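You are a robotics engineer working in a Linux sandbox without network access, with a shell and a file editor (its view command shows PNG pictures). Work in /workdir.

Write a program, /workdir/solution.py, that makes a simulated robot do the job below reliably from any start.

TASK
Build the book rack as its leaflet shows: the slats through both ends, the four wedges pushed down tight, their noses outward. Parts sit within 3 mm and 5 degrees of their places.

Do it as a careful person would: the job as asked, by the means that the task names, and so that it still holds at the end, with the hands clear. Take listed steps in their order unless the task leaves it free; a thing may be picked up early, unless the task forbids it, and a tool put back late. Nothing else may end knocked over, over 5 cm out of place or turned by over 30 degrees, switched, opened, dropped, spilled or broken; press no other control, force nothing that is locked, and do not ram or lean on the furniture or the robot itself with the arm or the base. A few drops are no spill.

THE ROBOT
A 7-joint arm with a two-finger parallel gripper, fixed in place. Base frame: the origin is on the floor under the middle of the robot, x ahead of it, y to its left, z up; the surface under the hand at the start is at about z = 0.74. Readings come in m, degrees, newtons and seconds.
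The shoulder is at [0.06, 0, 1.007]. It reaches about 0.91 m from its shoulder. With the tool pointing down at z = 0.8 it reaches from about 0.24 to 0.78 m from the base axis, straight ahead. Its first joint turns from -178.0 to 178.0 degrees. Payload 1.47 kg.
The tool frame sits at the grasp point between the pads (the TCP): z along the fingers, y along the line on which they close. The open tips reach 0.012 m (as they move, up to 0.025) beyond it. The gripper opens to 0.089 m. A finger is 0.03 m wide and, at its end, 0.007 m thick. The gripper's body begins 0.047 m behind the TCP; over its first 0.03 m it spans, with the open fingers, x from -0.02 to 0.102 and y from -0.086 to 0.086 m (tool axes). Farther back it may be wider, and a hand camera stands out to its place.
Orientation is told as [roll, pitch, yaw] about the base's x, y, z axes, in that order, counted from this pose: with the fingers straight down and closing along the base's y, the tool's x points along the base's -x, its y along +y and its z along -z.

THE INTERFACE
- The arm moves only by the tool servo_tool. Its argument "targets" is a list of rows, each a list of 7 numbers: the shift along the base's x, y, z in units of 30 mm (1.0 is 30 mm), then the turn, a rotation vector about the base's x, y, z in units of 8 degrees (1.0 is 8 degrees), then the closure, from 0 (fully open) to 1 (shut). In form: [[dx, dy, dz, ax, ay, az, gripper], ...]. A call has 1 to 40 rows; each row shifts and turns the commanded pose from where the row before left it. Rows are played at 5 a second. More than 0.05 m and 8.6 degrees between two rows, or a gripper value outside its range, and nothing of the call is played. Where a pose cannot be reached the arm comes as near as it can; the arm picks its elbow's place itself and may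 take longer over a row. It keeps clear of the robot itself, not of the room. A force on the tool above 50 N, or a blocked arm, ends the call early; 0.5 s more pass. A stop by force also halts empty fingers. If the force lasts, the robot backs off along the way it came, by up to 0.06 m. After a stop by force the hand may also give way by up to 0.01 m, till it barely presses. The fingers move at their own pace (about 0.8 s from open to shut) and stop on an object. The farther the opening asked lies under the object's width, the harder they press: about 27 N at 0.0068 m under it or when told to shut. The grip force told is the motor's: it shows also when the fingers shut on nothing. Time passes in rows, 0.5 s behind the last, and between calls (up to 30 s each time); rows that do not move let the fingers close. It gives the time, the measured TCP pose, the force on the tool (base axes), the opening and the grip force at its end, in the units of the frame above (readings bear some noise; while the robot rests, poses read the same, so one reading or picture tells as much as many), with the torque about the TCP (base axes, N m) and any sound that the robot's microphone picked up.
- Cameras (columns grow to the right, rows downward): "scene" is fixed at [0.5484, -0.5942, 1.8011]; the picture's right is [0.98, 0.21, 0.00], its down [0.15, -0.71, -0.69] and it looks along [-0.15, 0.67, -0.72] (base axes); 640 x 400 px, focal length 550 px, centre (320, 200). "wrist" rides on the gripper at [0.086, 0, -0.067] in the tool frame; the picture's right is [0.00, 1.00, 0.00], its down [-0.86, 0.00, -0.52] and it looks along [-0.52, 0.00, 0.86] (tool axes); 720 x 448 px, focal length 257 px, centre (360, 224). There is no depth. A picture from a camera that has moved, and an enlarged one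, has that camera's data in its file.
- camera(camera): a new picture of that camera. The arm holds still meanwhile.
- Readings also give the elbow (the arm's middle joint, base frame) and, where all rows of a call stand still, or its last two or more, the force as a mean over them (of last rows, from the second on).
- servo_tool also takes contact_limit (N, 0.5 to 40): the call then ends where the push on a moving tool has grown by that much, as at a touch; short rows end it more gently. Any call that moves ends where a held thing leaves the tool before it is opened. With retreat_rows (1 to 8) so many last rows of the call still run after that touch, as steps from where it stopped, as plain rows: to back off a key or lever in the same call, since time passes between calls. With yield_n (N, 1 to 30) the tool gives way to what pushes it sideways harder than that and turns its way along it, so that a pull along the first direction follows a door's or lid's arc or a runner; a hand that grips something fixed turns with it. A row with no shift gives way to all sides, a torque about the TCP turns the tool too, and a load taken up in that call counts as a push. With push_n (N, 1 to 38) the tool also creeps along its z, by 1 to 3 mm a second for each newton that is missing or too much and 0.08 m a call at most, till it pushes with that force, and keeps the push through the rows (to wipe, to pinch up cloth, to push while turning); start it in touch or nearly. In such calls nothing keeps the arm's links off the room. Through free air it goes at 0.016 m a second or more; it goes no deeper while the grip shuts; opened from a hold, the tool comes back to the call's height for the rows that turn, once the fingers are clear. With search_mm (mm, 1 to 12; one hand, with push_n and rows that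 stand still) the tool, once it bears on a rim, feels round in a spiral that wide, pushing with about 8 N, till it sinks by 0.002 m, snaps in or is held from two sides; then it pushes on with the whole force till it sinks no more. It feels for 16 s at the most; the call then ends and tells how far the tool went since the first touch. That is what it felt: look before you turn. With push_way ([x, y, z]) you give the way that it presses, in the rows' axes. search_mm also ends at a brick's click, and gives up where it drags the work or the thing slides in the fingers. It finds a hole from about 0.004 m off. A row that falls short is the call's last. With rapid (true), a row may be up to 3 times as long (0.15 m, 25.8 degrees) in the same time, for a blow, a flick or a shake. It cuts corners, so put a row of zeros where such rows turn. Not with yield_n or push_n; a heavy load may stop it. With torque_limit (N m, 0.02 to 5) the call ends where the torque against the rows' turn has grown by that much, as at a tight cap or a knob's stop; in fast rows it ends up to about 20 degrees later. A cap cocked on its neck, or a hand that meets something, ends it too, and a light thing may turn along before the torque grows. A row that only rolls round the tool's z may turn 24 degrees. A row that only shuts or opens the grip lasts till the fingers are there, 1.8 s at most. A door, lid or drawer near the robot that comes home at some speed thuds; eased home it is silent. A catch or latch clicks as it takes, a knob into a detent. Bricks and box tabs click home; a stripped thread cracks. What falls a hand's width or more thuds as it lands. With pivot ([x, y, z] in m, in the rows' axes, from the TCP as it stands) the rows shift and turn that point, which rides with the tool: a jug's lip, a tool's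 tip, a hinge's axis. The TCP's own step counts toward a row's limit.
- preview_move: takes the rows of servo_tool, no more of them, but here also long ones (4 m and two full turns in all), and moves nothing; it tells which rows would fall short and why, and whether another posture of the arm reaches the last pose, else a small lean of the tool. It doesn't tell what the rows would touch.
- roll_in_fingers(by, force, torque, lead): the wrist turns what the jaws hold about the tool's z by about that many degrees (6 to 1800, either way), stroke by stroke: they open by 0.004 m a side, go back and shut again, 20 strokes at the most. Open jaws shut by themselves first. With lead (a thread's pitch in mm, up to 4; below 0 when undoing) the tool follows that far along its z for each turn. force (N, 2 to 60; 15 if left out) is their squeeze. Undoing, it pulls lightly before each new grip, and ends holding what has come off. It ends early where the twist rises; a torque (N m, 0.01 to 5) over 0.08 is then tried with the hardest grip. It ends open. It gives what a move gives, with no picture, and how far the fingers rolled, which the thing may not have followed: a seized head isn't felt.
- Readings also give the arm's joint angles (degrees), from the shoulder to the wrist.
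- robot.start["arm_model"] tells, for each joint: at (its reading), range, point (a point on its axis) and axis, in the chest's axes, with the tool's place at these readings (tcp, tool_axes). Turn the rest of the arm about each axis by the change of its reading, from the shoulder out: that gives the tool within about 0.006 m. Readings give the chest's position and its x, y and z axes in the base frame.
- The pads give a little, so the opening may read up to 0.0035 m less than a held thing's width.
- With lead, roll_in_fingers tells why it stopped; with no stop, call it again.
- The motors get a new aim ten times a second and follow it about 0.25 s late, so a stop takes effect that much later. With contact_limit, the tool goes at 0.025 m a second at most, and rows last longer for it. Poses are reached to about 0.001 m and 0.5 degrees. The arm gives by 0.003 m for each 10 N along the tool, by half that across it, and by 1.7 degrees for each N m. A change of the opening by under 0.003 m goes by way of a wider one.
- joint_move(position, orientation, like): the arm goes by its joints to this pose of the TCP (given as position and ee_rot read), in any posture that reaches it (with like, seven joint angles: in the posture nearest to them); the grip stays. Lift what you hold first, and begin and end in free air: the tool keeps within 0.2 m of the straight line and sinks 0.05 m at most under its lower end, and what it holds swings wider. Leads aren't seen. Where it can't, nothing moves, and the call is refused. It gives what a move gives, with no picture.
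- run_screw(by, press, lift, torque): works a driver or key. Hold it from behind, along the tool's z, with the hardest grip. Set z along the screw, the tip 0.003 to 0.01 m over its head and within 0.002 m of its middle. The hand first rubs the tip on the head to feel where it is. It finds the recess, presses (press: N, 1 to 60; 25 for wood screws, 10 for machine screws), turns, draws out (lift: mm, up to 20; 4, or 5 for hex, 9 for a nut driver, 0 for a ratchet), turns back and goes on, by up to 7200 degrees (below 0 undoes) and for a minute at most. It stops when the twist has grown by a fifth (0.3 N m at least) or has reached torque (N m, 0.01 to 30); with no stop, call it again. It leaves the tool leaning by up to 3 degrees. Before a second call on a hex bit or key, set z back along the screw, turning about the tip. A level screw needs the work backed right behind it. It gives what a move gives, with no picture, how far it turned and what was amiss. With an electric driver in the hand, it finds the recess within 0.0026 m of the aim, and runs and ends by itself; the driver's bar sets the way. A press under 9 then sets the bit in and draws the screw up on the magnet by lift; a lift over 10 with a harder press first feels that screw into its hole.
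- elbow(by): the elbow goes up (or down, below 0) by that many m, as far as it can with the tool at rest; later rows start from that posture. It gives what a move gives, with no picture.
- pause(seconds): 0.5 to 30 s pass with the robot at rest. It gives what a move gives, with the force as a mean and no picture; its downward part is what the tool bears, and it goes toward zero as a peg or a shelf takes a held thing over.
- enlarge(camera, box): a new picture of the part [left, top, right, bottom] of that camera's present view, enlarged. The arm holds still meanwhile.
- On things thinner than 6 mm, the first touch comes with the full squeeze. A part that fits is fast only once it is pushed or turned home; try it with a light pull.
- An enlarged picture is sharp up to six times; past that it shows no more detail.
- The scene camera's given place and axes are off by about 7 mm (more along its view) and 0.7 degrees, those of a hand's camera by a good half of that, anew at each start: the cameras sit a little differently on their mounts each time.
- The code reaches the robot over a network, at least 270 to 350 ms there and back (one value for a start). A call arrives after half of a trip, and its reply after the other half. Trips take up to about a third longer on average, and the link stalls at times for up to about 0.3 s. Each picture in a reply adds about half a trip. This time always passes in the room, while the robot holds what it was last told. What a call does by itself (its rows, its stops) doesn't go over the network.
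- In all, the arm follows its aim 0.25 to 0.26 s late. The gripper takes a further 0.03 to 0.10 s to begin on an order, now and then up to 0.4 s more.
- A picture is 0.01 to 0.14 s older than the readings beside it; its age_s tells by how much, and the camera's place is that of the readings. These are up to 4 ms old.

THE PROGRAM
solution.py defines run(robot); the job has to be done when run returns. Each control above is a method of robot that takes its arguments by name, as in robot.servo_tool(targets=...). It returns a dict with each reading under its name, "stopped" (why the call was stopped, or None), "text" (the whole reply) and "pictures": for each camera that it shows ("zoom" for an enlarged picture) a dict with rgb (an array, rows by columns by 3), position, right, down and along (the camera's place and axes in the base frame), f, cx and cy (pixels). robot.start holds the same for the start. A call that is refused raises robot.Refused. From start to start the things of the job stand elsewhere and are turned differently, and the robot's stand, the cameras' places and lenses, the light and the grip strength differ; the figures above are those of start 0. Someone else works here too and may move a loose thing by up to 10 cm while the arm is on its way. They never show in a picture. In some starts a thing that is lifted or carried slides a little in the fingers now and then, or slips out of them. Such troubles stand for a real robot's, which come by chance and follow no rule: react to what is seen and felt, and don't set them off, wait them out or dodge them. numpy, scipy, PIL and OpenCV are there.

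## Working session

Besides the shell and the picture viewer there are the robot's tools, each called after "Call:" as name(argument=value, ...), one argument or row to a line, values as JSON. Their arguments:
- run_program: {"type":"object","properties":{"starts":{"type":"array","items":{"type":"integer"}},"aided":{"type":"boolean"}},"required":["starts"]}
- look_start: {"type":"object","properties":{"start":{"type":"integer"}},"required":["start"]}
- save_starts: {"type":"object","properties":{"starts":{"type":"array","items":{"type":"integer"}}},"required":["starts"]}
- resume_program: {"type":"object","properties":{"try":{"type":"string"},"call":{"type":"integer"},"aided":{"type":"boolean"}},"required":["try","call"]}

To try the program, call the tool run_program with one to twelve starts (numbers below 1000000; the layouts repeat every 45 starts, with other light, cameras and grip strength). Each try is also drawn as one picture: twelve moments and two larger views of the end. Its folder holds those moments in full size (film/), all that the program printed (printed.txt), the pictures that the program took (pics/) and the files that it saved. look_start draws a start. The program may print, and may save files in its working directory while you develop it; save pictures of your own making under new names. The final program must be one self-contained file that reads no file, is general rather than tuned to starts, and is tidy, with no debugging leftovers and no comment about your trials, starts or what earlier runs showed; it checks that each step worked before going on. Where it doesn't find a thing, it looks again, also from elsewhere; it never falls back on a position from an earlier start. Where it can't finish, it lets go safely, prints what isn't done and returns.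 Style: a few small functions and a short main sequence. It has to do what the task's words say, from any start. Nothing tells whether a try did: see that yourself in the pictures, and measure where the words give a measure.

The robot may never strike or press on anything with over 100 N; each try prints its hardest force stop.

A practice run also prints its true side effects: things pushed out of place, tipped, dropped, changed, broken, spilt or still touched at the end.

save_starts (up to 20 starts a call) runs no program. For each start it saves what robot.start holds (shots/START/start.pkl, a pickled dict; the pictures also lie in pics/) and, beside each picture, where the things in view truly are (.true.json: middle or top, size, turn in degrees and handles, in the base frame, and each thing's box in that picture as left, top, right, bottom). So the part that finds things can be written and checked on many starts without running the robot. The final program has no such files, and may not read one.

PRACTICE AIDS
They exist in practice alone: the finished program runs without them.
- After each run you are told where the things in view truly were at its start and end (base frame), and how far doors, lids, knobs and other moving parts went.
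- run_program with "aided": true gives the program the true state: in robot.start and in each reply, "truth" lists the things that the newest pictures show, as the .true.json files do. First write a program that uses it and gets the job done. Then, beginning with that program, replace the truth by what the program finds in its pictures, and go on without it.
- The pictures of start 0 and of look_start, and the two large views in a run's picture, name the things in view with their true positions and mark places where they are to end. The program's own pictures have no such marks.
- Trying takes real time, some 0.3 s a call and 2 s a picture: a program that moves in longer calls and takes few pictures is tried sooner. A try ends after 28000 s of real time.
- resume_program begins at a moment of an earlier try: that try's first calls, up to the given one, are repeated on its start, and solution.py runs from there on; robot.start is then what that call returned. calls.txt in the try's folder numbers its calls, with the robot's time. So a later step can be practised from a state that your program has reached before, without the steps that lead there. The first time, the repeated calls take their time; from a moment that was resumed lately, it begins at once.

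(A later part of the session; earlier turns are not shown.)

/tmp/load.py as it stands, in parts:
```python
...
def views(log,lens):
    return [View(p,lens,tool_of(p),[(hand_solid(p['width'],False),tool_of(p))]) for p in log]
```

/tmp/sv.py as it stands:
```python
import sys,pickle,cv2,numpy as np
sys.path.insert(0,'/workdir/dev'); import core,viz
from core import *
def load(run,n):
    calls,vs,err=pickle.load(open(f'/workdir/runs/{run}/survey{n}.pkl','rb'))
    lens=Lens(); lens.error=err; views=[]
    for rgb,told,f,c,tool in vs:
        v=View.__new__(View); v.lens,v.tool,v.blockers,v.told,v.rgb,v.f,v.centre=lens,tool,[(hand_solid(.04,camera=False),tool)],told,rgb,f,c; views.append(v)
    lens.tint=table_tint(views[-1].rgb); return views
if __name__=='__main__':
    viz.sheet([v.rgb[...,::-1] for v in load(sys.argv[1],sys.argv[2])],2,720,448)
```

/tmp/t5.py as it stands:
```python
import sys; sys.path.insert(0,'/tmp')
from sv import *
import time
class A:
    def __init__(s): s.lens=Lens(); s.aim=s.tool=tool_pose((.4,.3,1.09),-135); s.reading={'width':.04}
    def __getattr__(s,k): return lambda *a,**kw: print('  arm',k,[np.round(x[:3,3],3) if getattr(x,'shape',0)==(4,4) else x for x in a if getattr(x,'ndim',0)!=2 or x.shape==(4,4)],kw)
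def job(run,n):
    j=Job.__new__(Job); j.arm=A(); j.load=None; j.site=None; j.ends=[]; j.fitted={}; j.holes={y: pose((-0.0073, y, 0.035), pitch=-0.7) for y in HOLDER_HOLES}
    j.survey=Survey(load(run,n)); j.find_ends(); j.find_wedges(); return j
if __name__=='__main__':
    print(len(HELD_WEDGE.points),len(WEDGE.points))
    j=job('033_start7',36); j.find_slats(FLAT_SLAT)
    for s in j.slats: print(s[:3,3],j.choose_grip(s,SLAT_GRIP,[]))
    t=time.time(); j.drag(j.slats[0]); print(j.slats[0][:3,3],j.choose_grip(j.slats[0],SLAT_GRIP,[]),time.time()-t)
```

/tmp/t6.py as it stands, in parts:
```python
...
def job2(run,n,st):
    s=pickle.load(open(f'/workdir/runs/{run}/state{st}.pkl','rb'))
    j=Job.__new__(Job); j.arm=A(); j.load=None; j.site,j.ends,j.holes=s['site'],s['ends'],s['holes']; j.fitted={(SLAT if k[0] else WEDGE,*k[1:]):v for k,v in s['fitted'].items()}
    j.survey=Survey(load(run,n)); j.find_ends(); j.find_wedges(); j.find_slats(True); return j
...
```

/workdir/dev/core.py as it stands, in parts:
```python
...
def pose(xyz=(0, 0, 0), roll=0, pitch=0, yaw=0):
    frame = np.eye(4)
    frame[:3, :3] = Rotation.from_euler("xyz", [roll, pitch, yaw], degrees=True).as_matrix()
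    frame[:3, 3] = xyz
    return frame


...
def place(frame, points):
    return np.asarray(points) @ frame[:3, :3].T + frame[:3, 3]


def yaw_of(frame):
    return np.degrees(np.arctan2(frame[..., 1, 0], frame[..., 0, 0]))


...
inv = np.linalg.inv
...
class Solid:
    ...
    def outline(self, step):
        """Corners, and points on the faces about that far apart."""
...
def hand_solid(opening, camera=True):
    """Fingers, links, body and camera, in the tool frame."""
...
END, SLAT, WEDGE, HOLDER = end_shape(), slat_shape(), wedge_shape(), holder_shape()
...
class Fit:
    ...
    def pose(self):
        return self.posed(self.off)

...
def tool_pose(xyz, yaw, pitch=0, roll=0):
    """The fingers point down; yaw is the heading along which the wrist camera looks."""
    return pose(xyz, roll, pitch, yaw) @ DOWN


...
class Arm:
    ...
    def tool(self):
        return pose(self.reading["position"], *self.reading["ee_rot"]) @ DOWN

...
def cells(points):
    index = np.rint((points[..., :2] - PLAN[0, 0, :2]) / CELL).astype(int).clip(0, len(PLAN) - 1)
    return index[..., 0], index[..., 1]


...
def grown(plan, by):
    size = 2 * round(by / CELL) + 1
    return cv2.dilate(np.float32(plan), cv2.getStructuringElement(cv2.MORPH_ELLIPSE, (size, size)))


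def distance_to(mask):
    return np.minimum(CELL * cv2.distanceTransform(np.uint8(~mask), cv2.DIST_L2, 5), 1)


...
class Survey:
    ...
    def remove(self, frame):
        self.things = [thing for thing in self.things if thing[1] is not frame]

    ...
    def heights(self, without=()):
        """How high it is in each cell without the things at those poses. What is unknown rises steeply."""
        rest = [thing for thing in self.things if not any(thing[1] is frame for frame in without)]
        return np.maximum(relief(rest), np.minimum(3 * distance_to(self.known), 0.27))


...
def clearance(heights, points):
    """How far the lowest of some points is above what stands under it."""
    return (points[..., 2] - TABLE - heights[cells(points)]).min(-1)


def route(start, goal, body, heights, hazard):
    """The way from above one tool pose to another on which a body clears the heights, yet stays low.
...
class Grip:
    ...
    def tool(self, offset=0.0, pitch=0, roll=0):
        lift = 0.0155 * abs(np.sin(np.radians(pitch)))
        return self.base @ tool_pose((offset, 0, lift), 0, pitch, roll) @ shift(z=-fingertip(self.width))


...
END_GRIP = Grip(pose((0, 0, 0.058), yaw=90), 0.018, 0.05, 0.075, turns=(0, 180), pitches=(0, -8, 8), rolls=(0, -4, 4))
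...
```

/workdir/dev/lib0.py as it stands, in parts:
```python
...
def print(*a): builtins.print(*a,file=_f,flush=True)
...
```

View /tmp/m.png

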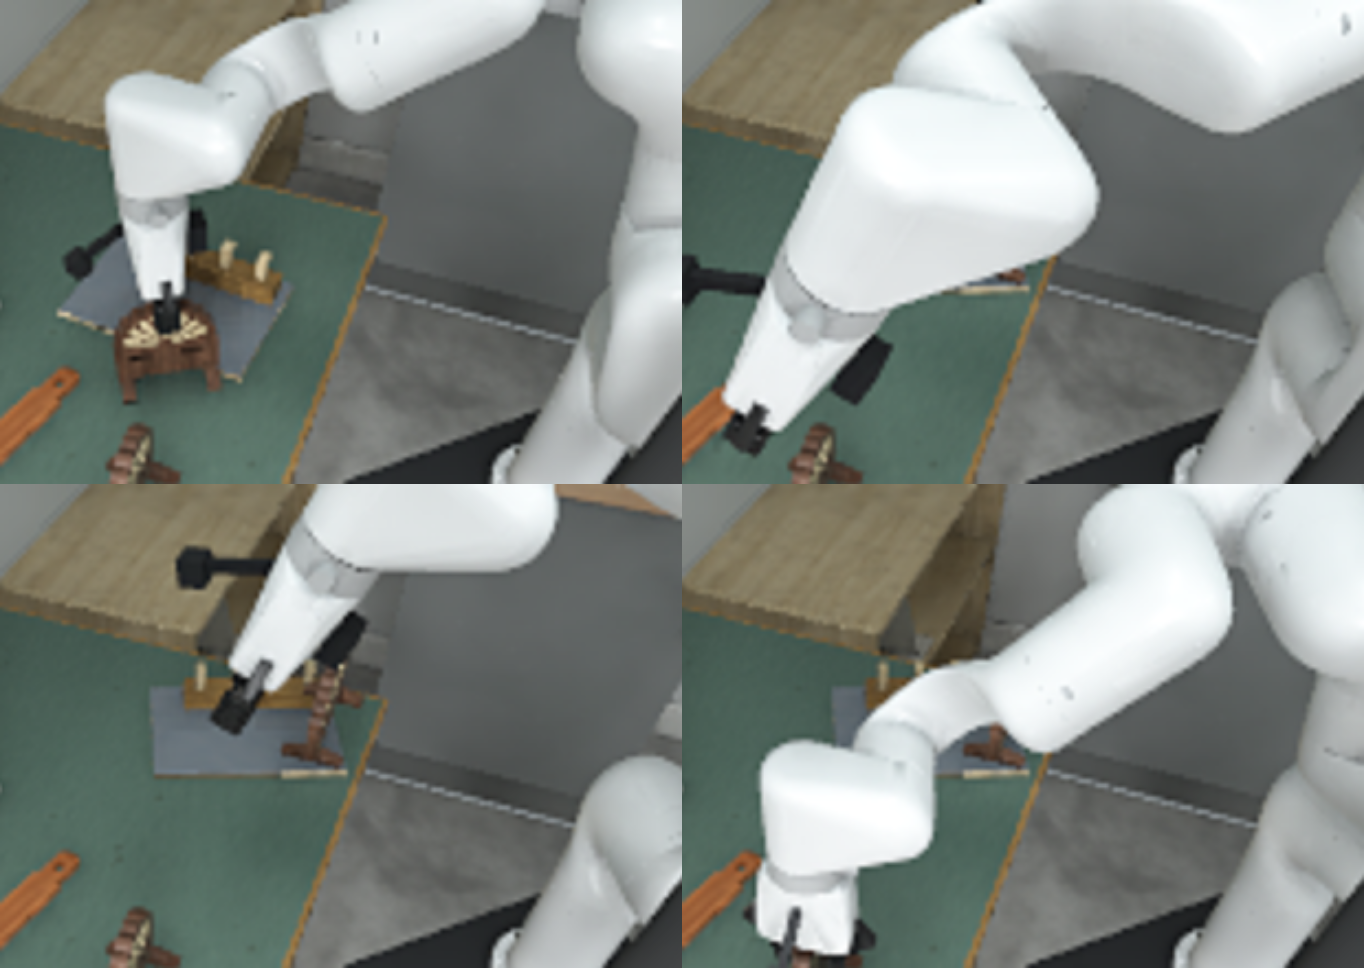

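```bash
cd /workdir; cat /tmp/t6.py | head -40; ls runs/060_start27/*.pkl | grep -v held | tr '\n' ' '; cat > /tmp/t20.py <<'EOF'
import sys; sys.path.insert(0,'/tmp')
from t8 import *
import core
run='060_start27'
j=job2(run,36,23)
end=j.ends[0]; print(end[:3,3],j.holder[:3,3],yaw_of(j.holder))
j.survey.remove(end)
held=inv(END_GRIP.tool()); start=end@END_GRIP.tool(); goal=pose((.548,.012,.74),yaw=45)@inv(held)
H=j.survey.heights(); body=np.r_[hand_solid(.018).outline(.025),place(held,END.outline(.012))]
hazard=np.clip(.07-distance_to(~j.survey.table),0,None)
path=route(start,goal,body,grown(H,.014)+.024,hazard)
np.set_printoptions(suppress=True,precision=0,linewidth=150)
for c in path[::2]:
    t=tool_pose(c[:3],*c[3:]); print(c*[1e3,1e3,1e3,1,1,1],round(1e3*clearance(H,place(t@held,END.outline(.004)))))
im=np.uint8(np.clip(H*2500,0,255)); im=cv2.cvtColor(im,cv2.COLOR_GRAY2BGR); im[j.survey.table&(H==0)]=(40,90,40)
for c in path: im[cells(c[:3])]=(0,0,255)
im=cv2.resize(im[::-1,::-1],None,fx=3,fy=3,interpolation=0)
cv2.imwrite('/tmp/m.png',np.hstack([im,cv2.resize(np.vstack([v.rgb[...,::-1] for v in j.survey.views[2:4]]),(754,im.shape[0]))]))
EOF
rm -f /tmp/m.png; python3 /tmp/t20.py
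```

```text
import sys; sys.path.insert(0,'/tmp')
from t5 import *
def job2(run,n,st):
    s=pickle.load(open(f'/workdir/runs/{run}/state{st}.pkl','rb'))
    j=Job.__new__(Job); j.arm=A(); j.load=None; j.site,j.ends,j.holes=s['site'],s['ends'],s['holes']; j.fitted={(SLAT if k[0] else WEDGE,*k[1:]):v for k,v in s['fitted'].items()}
    j.survey=Survey(load(run,n)); j.find_ends(); j.find_wedges(); j.find_slats(True); return j
if __name__=='__main__':
  for run,n,st in (('036_start9',205,192),('036_start9',248,235),('036_start14',380,367)):
    j=job2(run,n,st); t=time.time()
    rests = [shift(z=TABLE + ground) @ rest for ground in (0, 0.009,0.039,0.051) for rest in FALLEN_WEDGE]
    for g in j.survey.guesses(WEDGE,rests,360): print(run,place(g,WEDGE.middle).round(3),yaw_of(g@pose(pitch=-90)).round(),g[2,:3].round(1))
    print(time.time()-t)
runs/060_start27/state0.pkl runs/060_start27/state128.pkl runs/060_start27/state172.pkl runs/060_start27/state219.pkl runs/060_start27/state23.pkl runs/060_start27/state263.pkl runs/060_start27/state309.pkl runs/060_start27/state328.pkl runs/060_start27/state375.pkl runs/060_start27/state419.pkl runs/060_start27/state461.pkl runs/060_start27/state50.pkl runs/060_start27/state65.pkl runs/060_start27/state80.pkl runs/060_start27/state95.pkl runs/060_start27/survey108.pkl runs/060_start27/survey13.pkl runs/060_start27/survey141.pkl runs/060_start27/survey185.pkl runs/060_start27/survey232.pkl runs/060_start27/survey276.pkl runs/060_start27/survey322.pkl runs/060_start27/survey341.pkl runs/060_start27/survey36.pkl runs/060_start27/survey388.pkl runs/060_start27/survey432.pkl runs/060_start27/survey474.pkl runs/060_start27/survey63.pkl runs/060_start27/survey78.pkl runs/060_start27/survey93.pkl [0.40641196 0.3433877  0.74627101] [0.55656938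 0.21625572 0.78054521] -49.51657490523333
[ 408.  350.  853. -105.   -5.   -0.] 24
[ 398.  350.  853. -105.   -5.   -0.] 24
[ 390.  348.  853. -106.   -5.   -0.] 24
[ 383.  345.  853. -107.   -5.   -0.] 24
[ 379.  340.  853. -109.   -5.   -0.] 24
[ 376.  333.  853. -112.   -4.   -0.] 24
[ 375.  324.  861. -116.   -4.   -0.] 31
[ 375.  314.  862. -119.   -4.   -0.] 32
[ 378.  301.  861. -124.   -4.   -0.] 24
[ 382.  287.  861. -129.   -4.   -0.] 24
[ 388.  271.  861. -135.   -4.   -0.] 24
[ 396.  253.  861. -141.   -3.   -0.] 24
[ 406.  234.  865. -148.   -3.   -0.] 28
[ 417.  212.  904. -156.   -3.   -0.] 68
[ 431.  189.  925. -164.   -2.   -0.] 24
[ 446.  164.  925. -172.   -2.   -0.] 24
[ 462.  137.  924. -182.   -2.   -0.] 27
[ 481.  109.  893. -192.   -1.   -0.] 61
[ 502.   78.  886. -202.   -1.   -0.] 54
[ 524.   46.  880. -213.   -0.   -0.] 48
[ 548.   12.  847. -225.    0.    0.] 24
```

View /tmp/m.png

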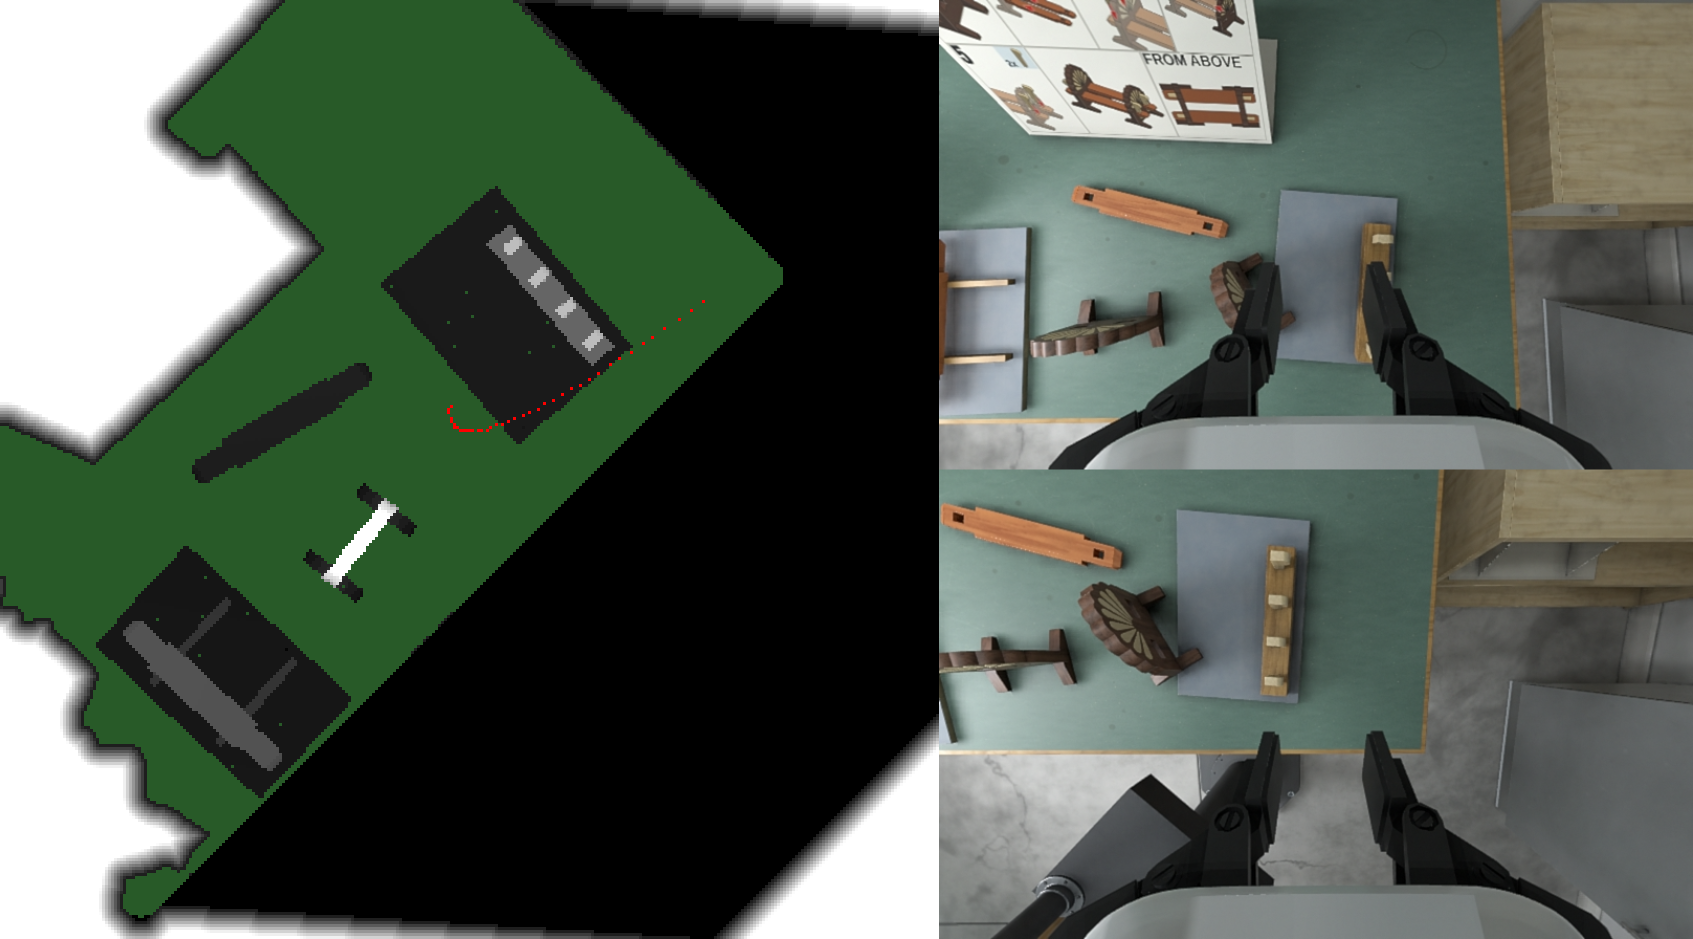

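```bash
cd /workdir/runs; cat */printed.txt 2>/dev/null | grep -E " end: " | sort | uniq -c | sort -rn; cat > /tmp/t21.py <<'EOF'
import glob,re,numpy as np
res={'an end':[],'a slat':[],'a wedge':[]}; n={k:0 for k in res}
for f in sorted(glob.glob('/workdir/runs/0[3-6]*_*/log.txt')):
    L=open(f).read().split('\n')
    for i,l in enumerate(L):
        if '> carry' in l:
            k=i+1
            while k<len(L) and not L[k].lstrip().startswith(('fit','>','PRINT')): k+=1
            fits=[]
            while k<len(L) and L[k].lstrip().startswith('fit'):
                m=re.match(r'\s*fit \d+ (an? \w+) ([\d.]+) off \[([^\]]*)\] pose \[([^\]]*)\]',L[k])
                if not m or (fits and m[1]!=fits[0][0]): break
                fits.append((m[1],float(m[2]),np.array(m[3].split(),float),np.array(m[4].split(),float))); k+=1
            if not fits: continue
            b=max(fits,key=lambda x:x[1]); n[b[0]]+=1
            dz=b[3][2]-(fits[0][3][2]-fits[0][2][2])
            if dz<-4 or b[1]<.38: res[b[0]].append((round(dz),b[1],f.split('/')[3]))
for k in res: print(k,n[k],len(res[k]),sorted(res[k]) if k=='an end' else sorted(r[0] for r in res[k] if r[1]>.38))
EOF
python3 /tmp/t21.py
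```

```text
      6 the first end: an end is not where it was
      3 the second end: an end is not where it was
      3 the first end: an end is not to be seen
      2 the first end: an end is not in the fingers as it was
      1 the second end: an end is not in the fingers as it was
an end 218 22 [(-30, 0.66, '056_start187'), (-24, 0.56, '057_start236'), (-23, 0.55, '039_start63'), (-22, 0.54, '057_start225'), (-22, 0.54, '060_start24'), (-20, 0.7, '056_start187'), (-16, 0.47, '036_start9'), (-16, 0.5, '045_start100'), (-16, 0.58, '045_start91'), (-15, 0.55, '039_start48'), (-15, 0.62, '036_start0'), (-15, 0.67, '039_start64'), (-7, 0.17, '060_start27'), (-6, 0.25, '056_start150'), (-6, 0.73, '056_start187'), (-5, 0.5, '045_start90'), (-5, 0.55, '057_start226'), (-5, 0.6, '057_start234'), (-5, 0.64, '039_start47'), (-4, 0.59, '056_start150'), (1, 0.29, '055_start143'), (2, 0.31, '055_start143')]
a slat 321 18 [-8, -8, -7, -7, -6, -6, -6, -6, -5, -5, -5, -5, -5, -4, -4, -4, -4]
a wedge 466 33 [-22, -17, -14, -9, -9, -8, -7, -7, -6, -6, -6, -5, -5, -4]
```

```bash
cd /workdir; cat /tmp/t5.py | head -30; ls runs/059_start27/pics | grep wrist.png | tail -12; cat runs/059_start27/pics/$(ls runs/059_start27/pics | grep wrist.json | tail -1)
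```

```text
import sys; sys.path.insert(0,'/tmp')
from sv import *
import time
class A:
    def __init__(s): s.lens=Lens(); s.aim=s.tool=tool_pose((.4,.3,1.09),-135); s.reading={'width':.04}
    def __getattr__(s,k): return lambda *a,**kw: print('  arm',k,[np.round(x[:3,3],3) if getattr(x,'shape',0)==(4,4) else x for x in a if getattr(x,'ndim',0)!=2 or x.shape==(4,4)],kw)
def job(run,n):
    j=Job.__new__(Job); j.arm=A(); j.load=None; j.site=None; j.ends=[]; j.fitted={}; j.holes={y: pose((-0.0073, y, 0.035), pitch=-0.7) for y in HOLDER_HOLES}
    j.survey=Survey(load(run,n)); j.find_ends(); j.find_wedges(); return j
if __name__=='__main__':
    print(len(HELD_WEDGE.points),len(WEDGE.points))
    j=job('033_start7',36); j.find_slats(FLAT_SLAT)
    for s in j.slats: print(s[:3,3],j.choose_grip(s,SLAT_GRIP,[]))
    t=time.time(); j.drag(j.slats[0]); print(j.slats[0][:3,3],j.choose_grip(j.slats[0],SLAT_GRIP,[]),time.time()-t)
542_wrist.png
544_wrist.png
552_wrist.png
554_wrist.png
556_wrist.png
558_wrist.png
560_wrist.png
567_wrist.png
569_wrist.png
571_wrist.png
573_wrist.png
576_wrist.png
{"position": [0.3281, 0.3702, 1.1855], "right": [0.7035, -0.7106, -0.006], "down": [-0.7012, -0.6956, 0.1568], "along": [-0.1156, -0.1062, -0.9876], "f": 257.4, "cx": 360.0, "cy": 224.0, "age_s": 0.04}
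```

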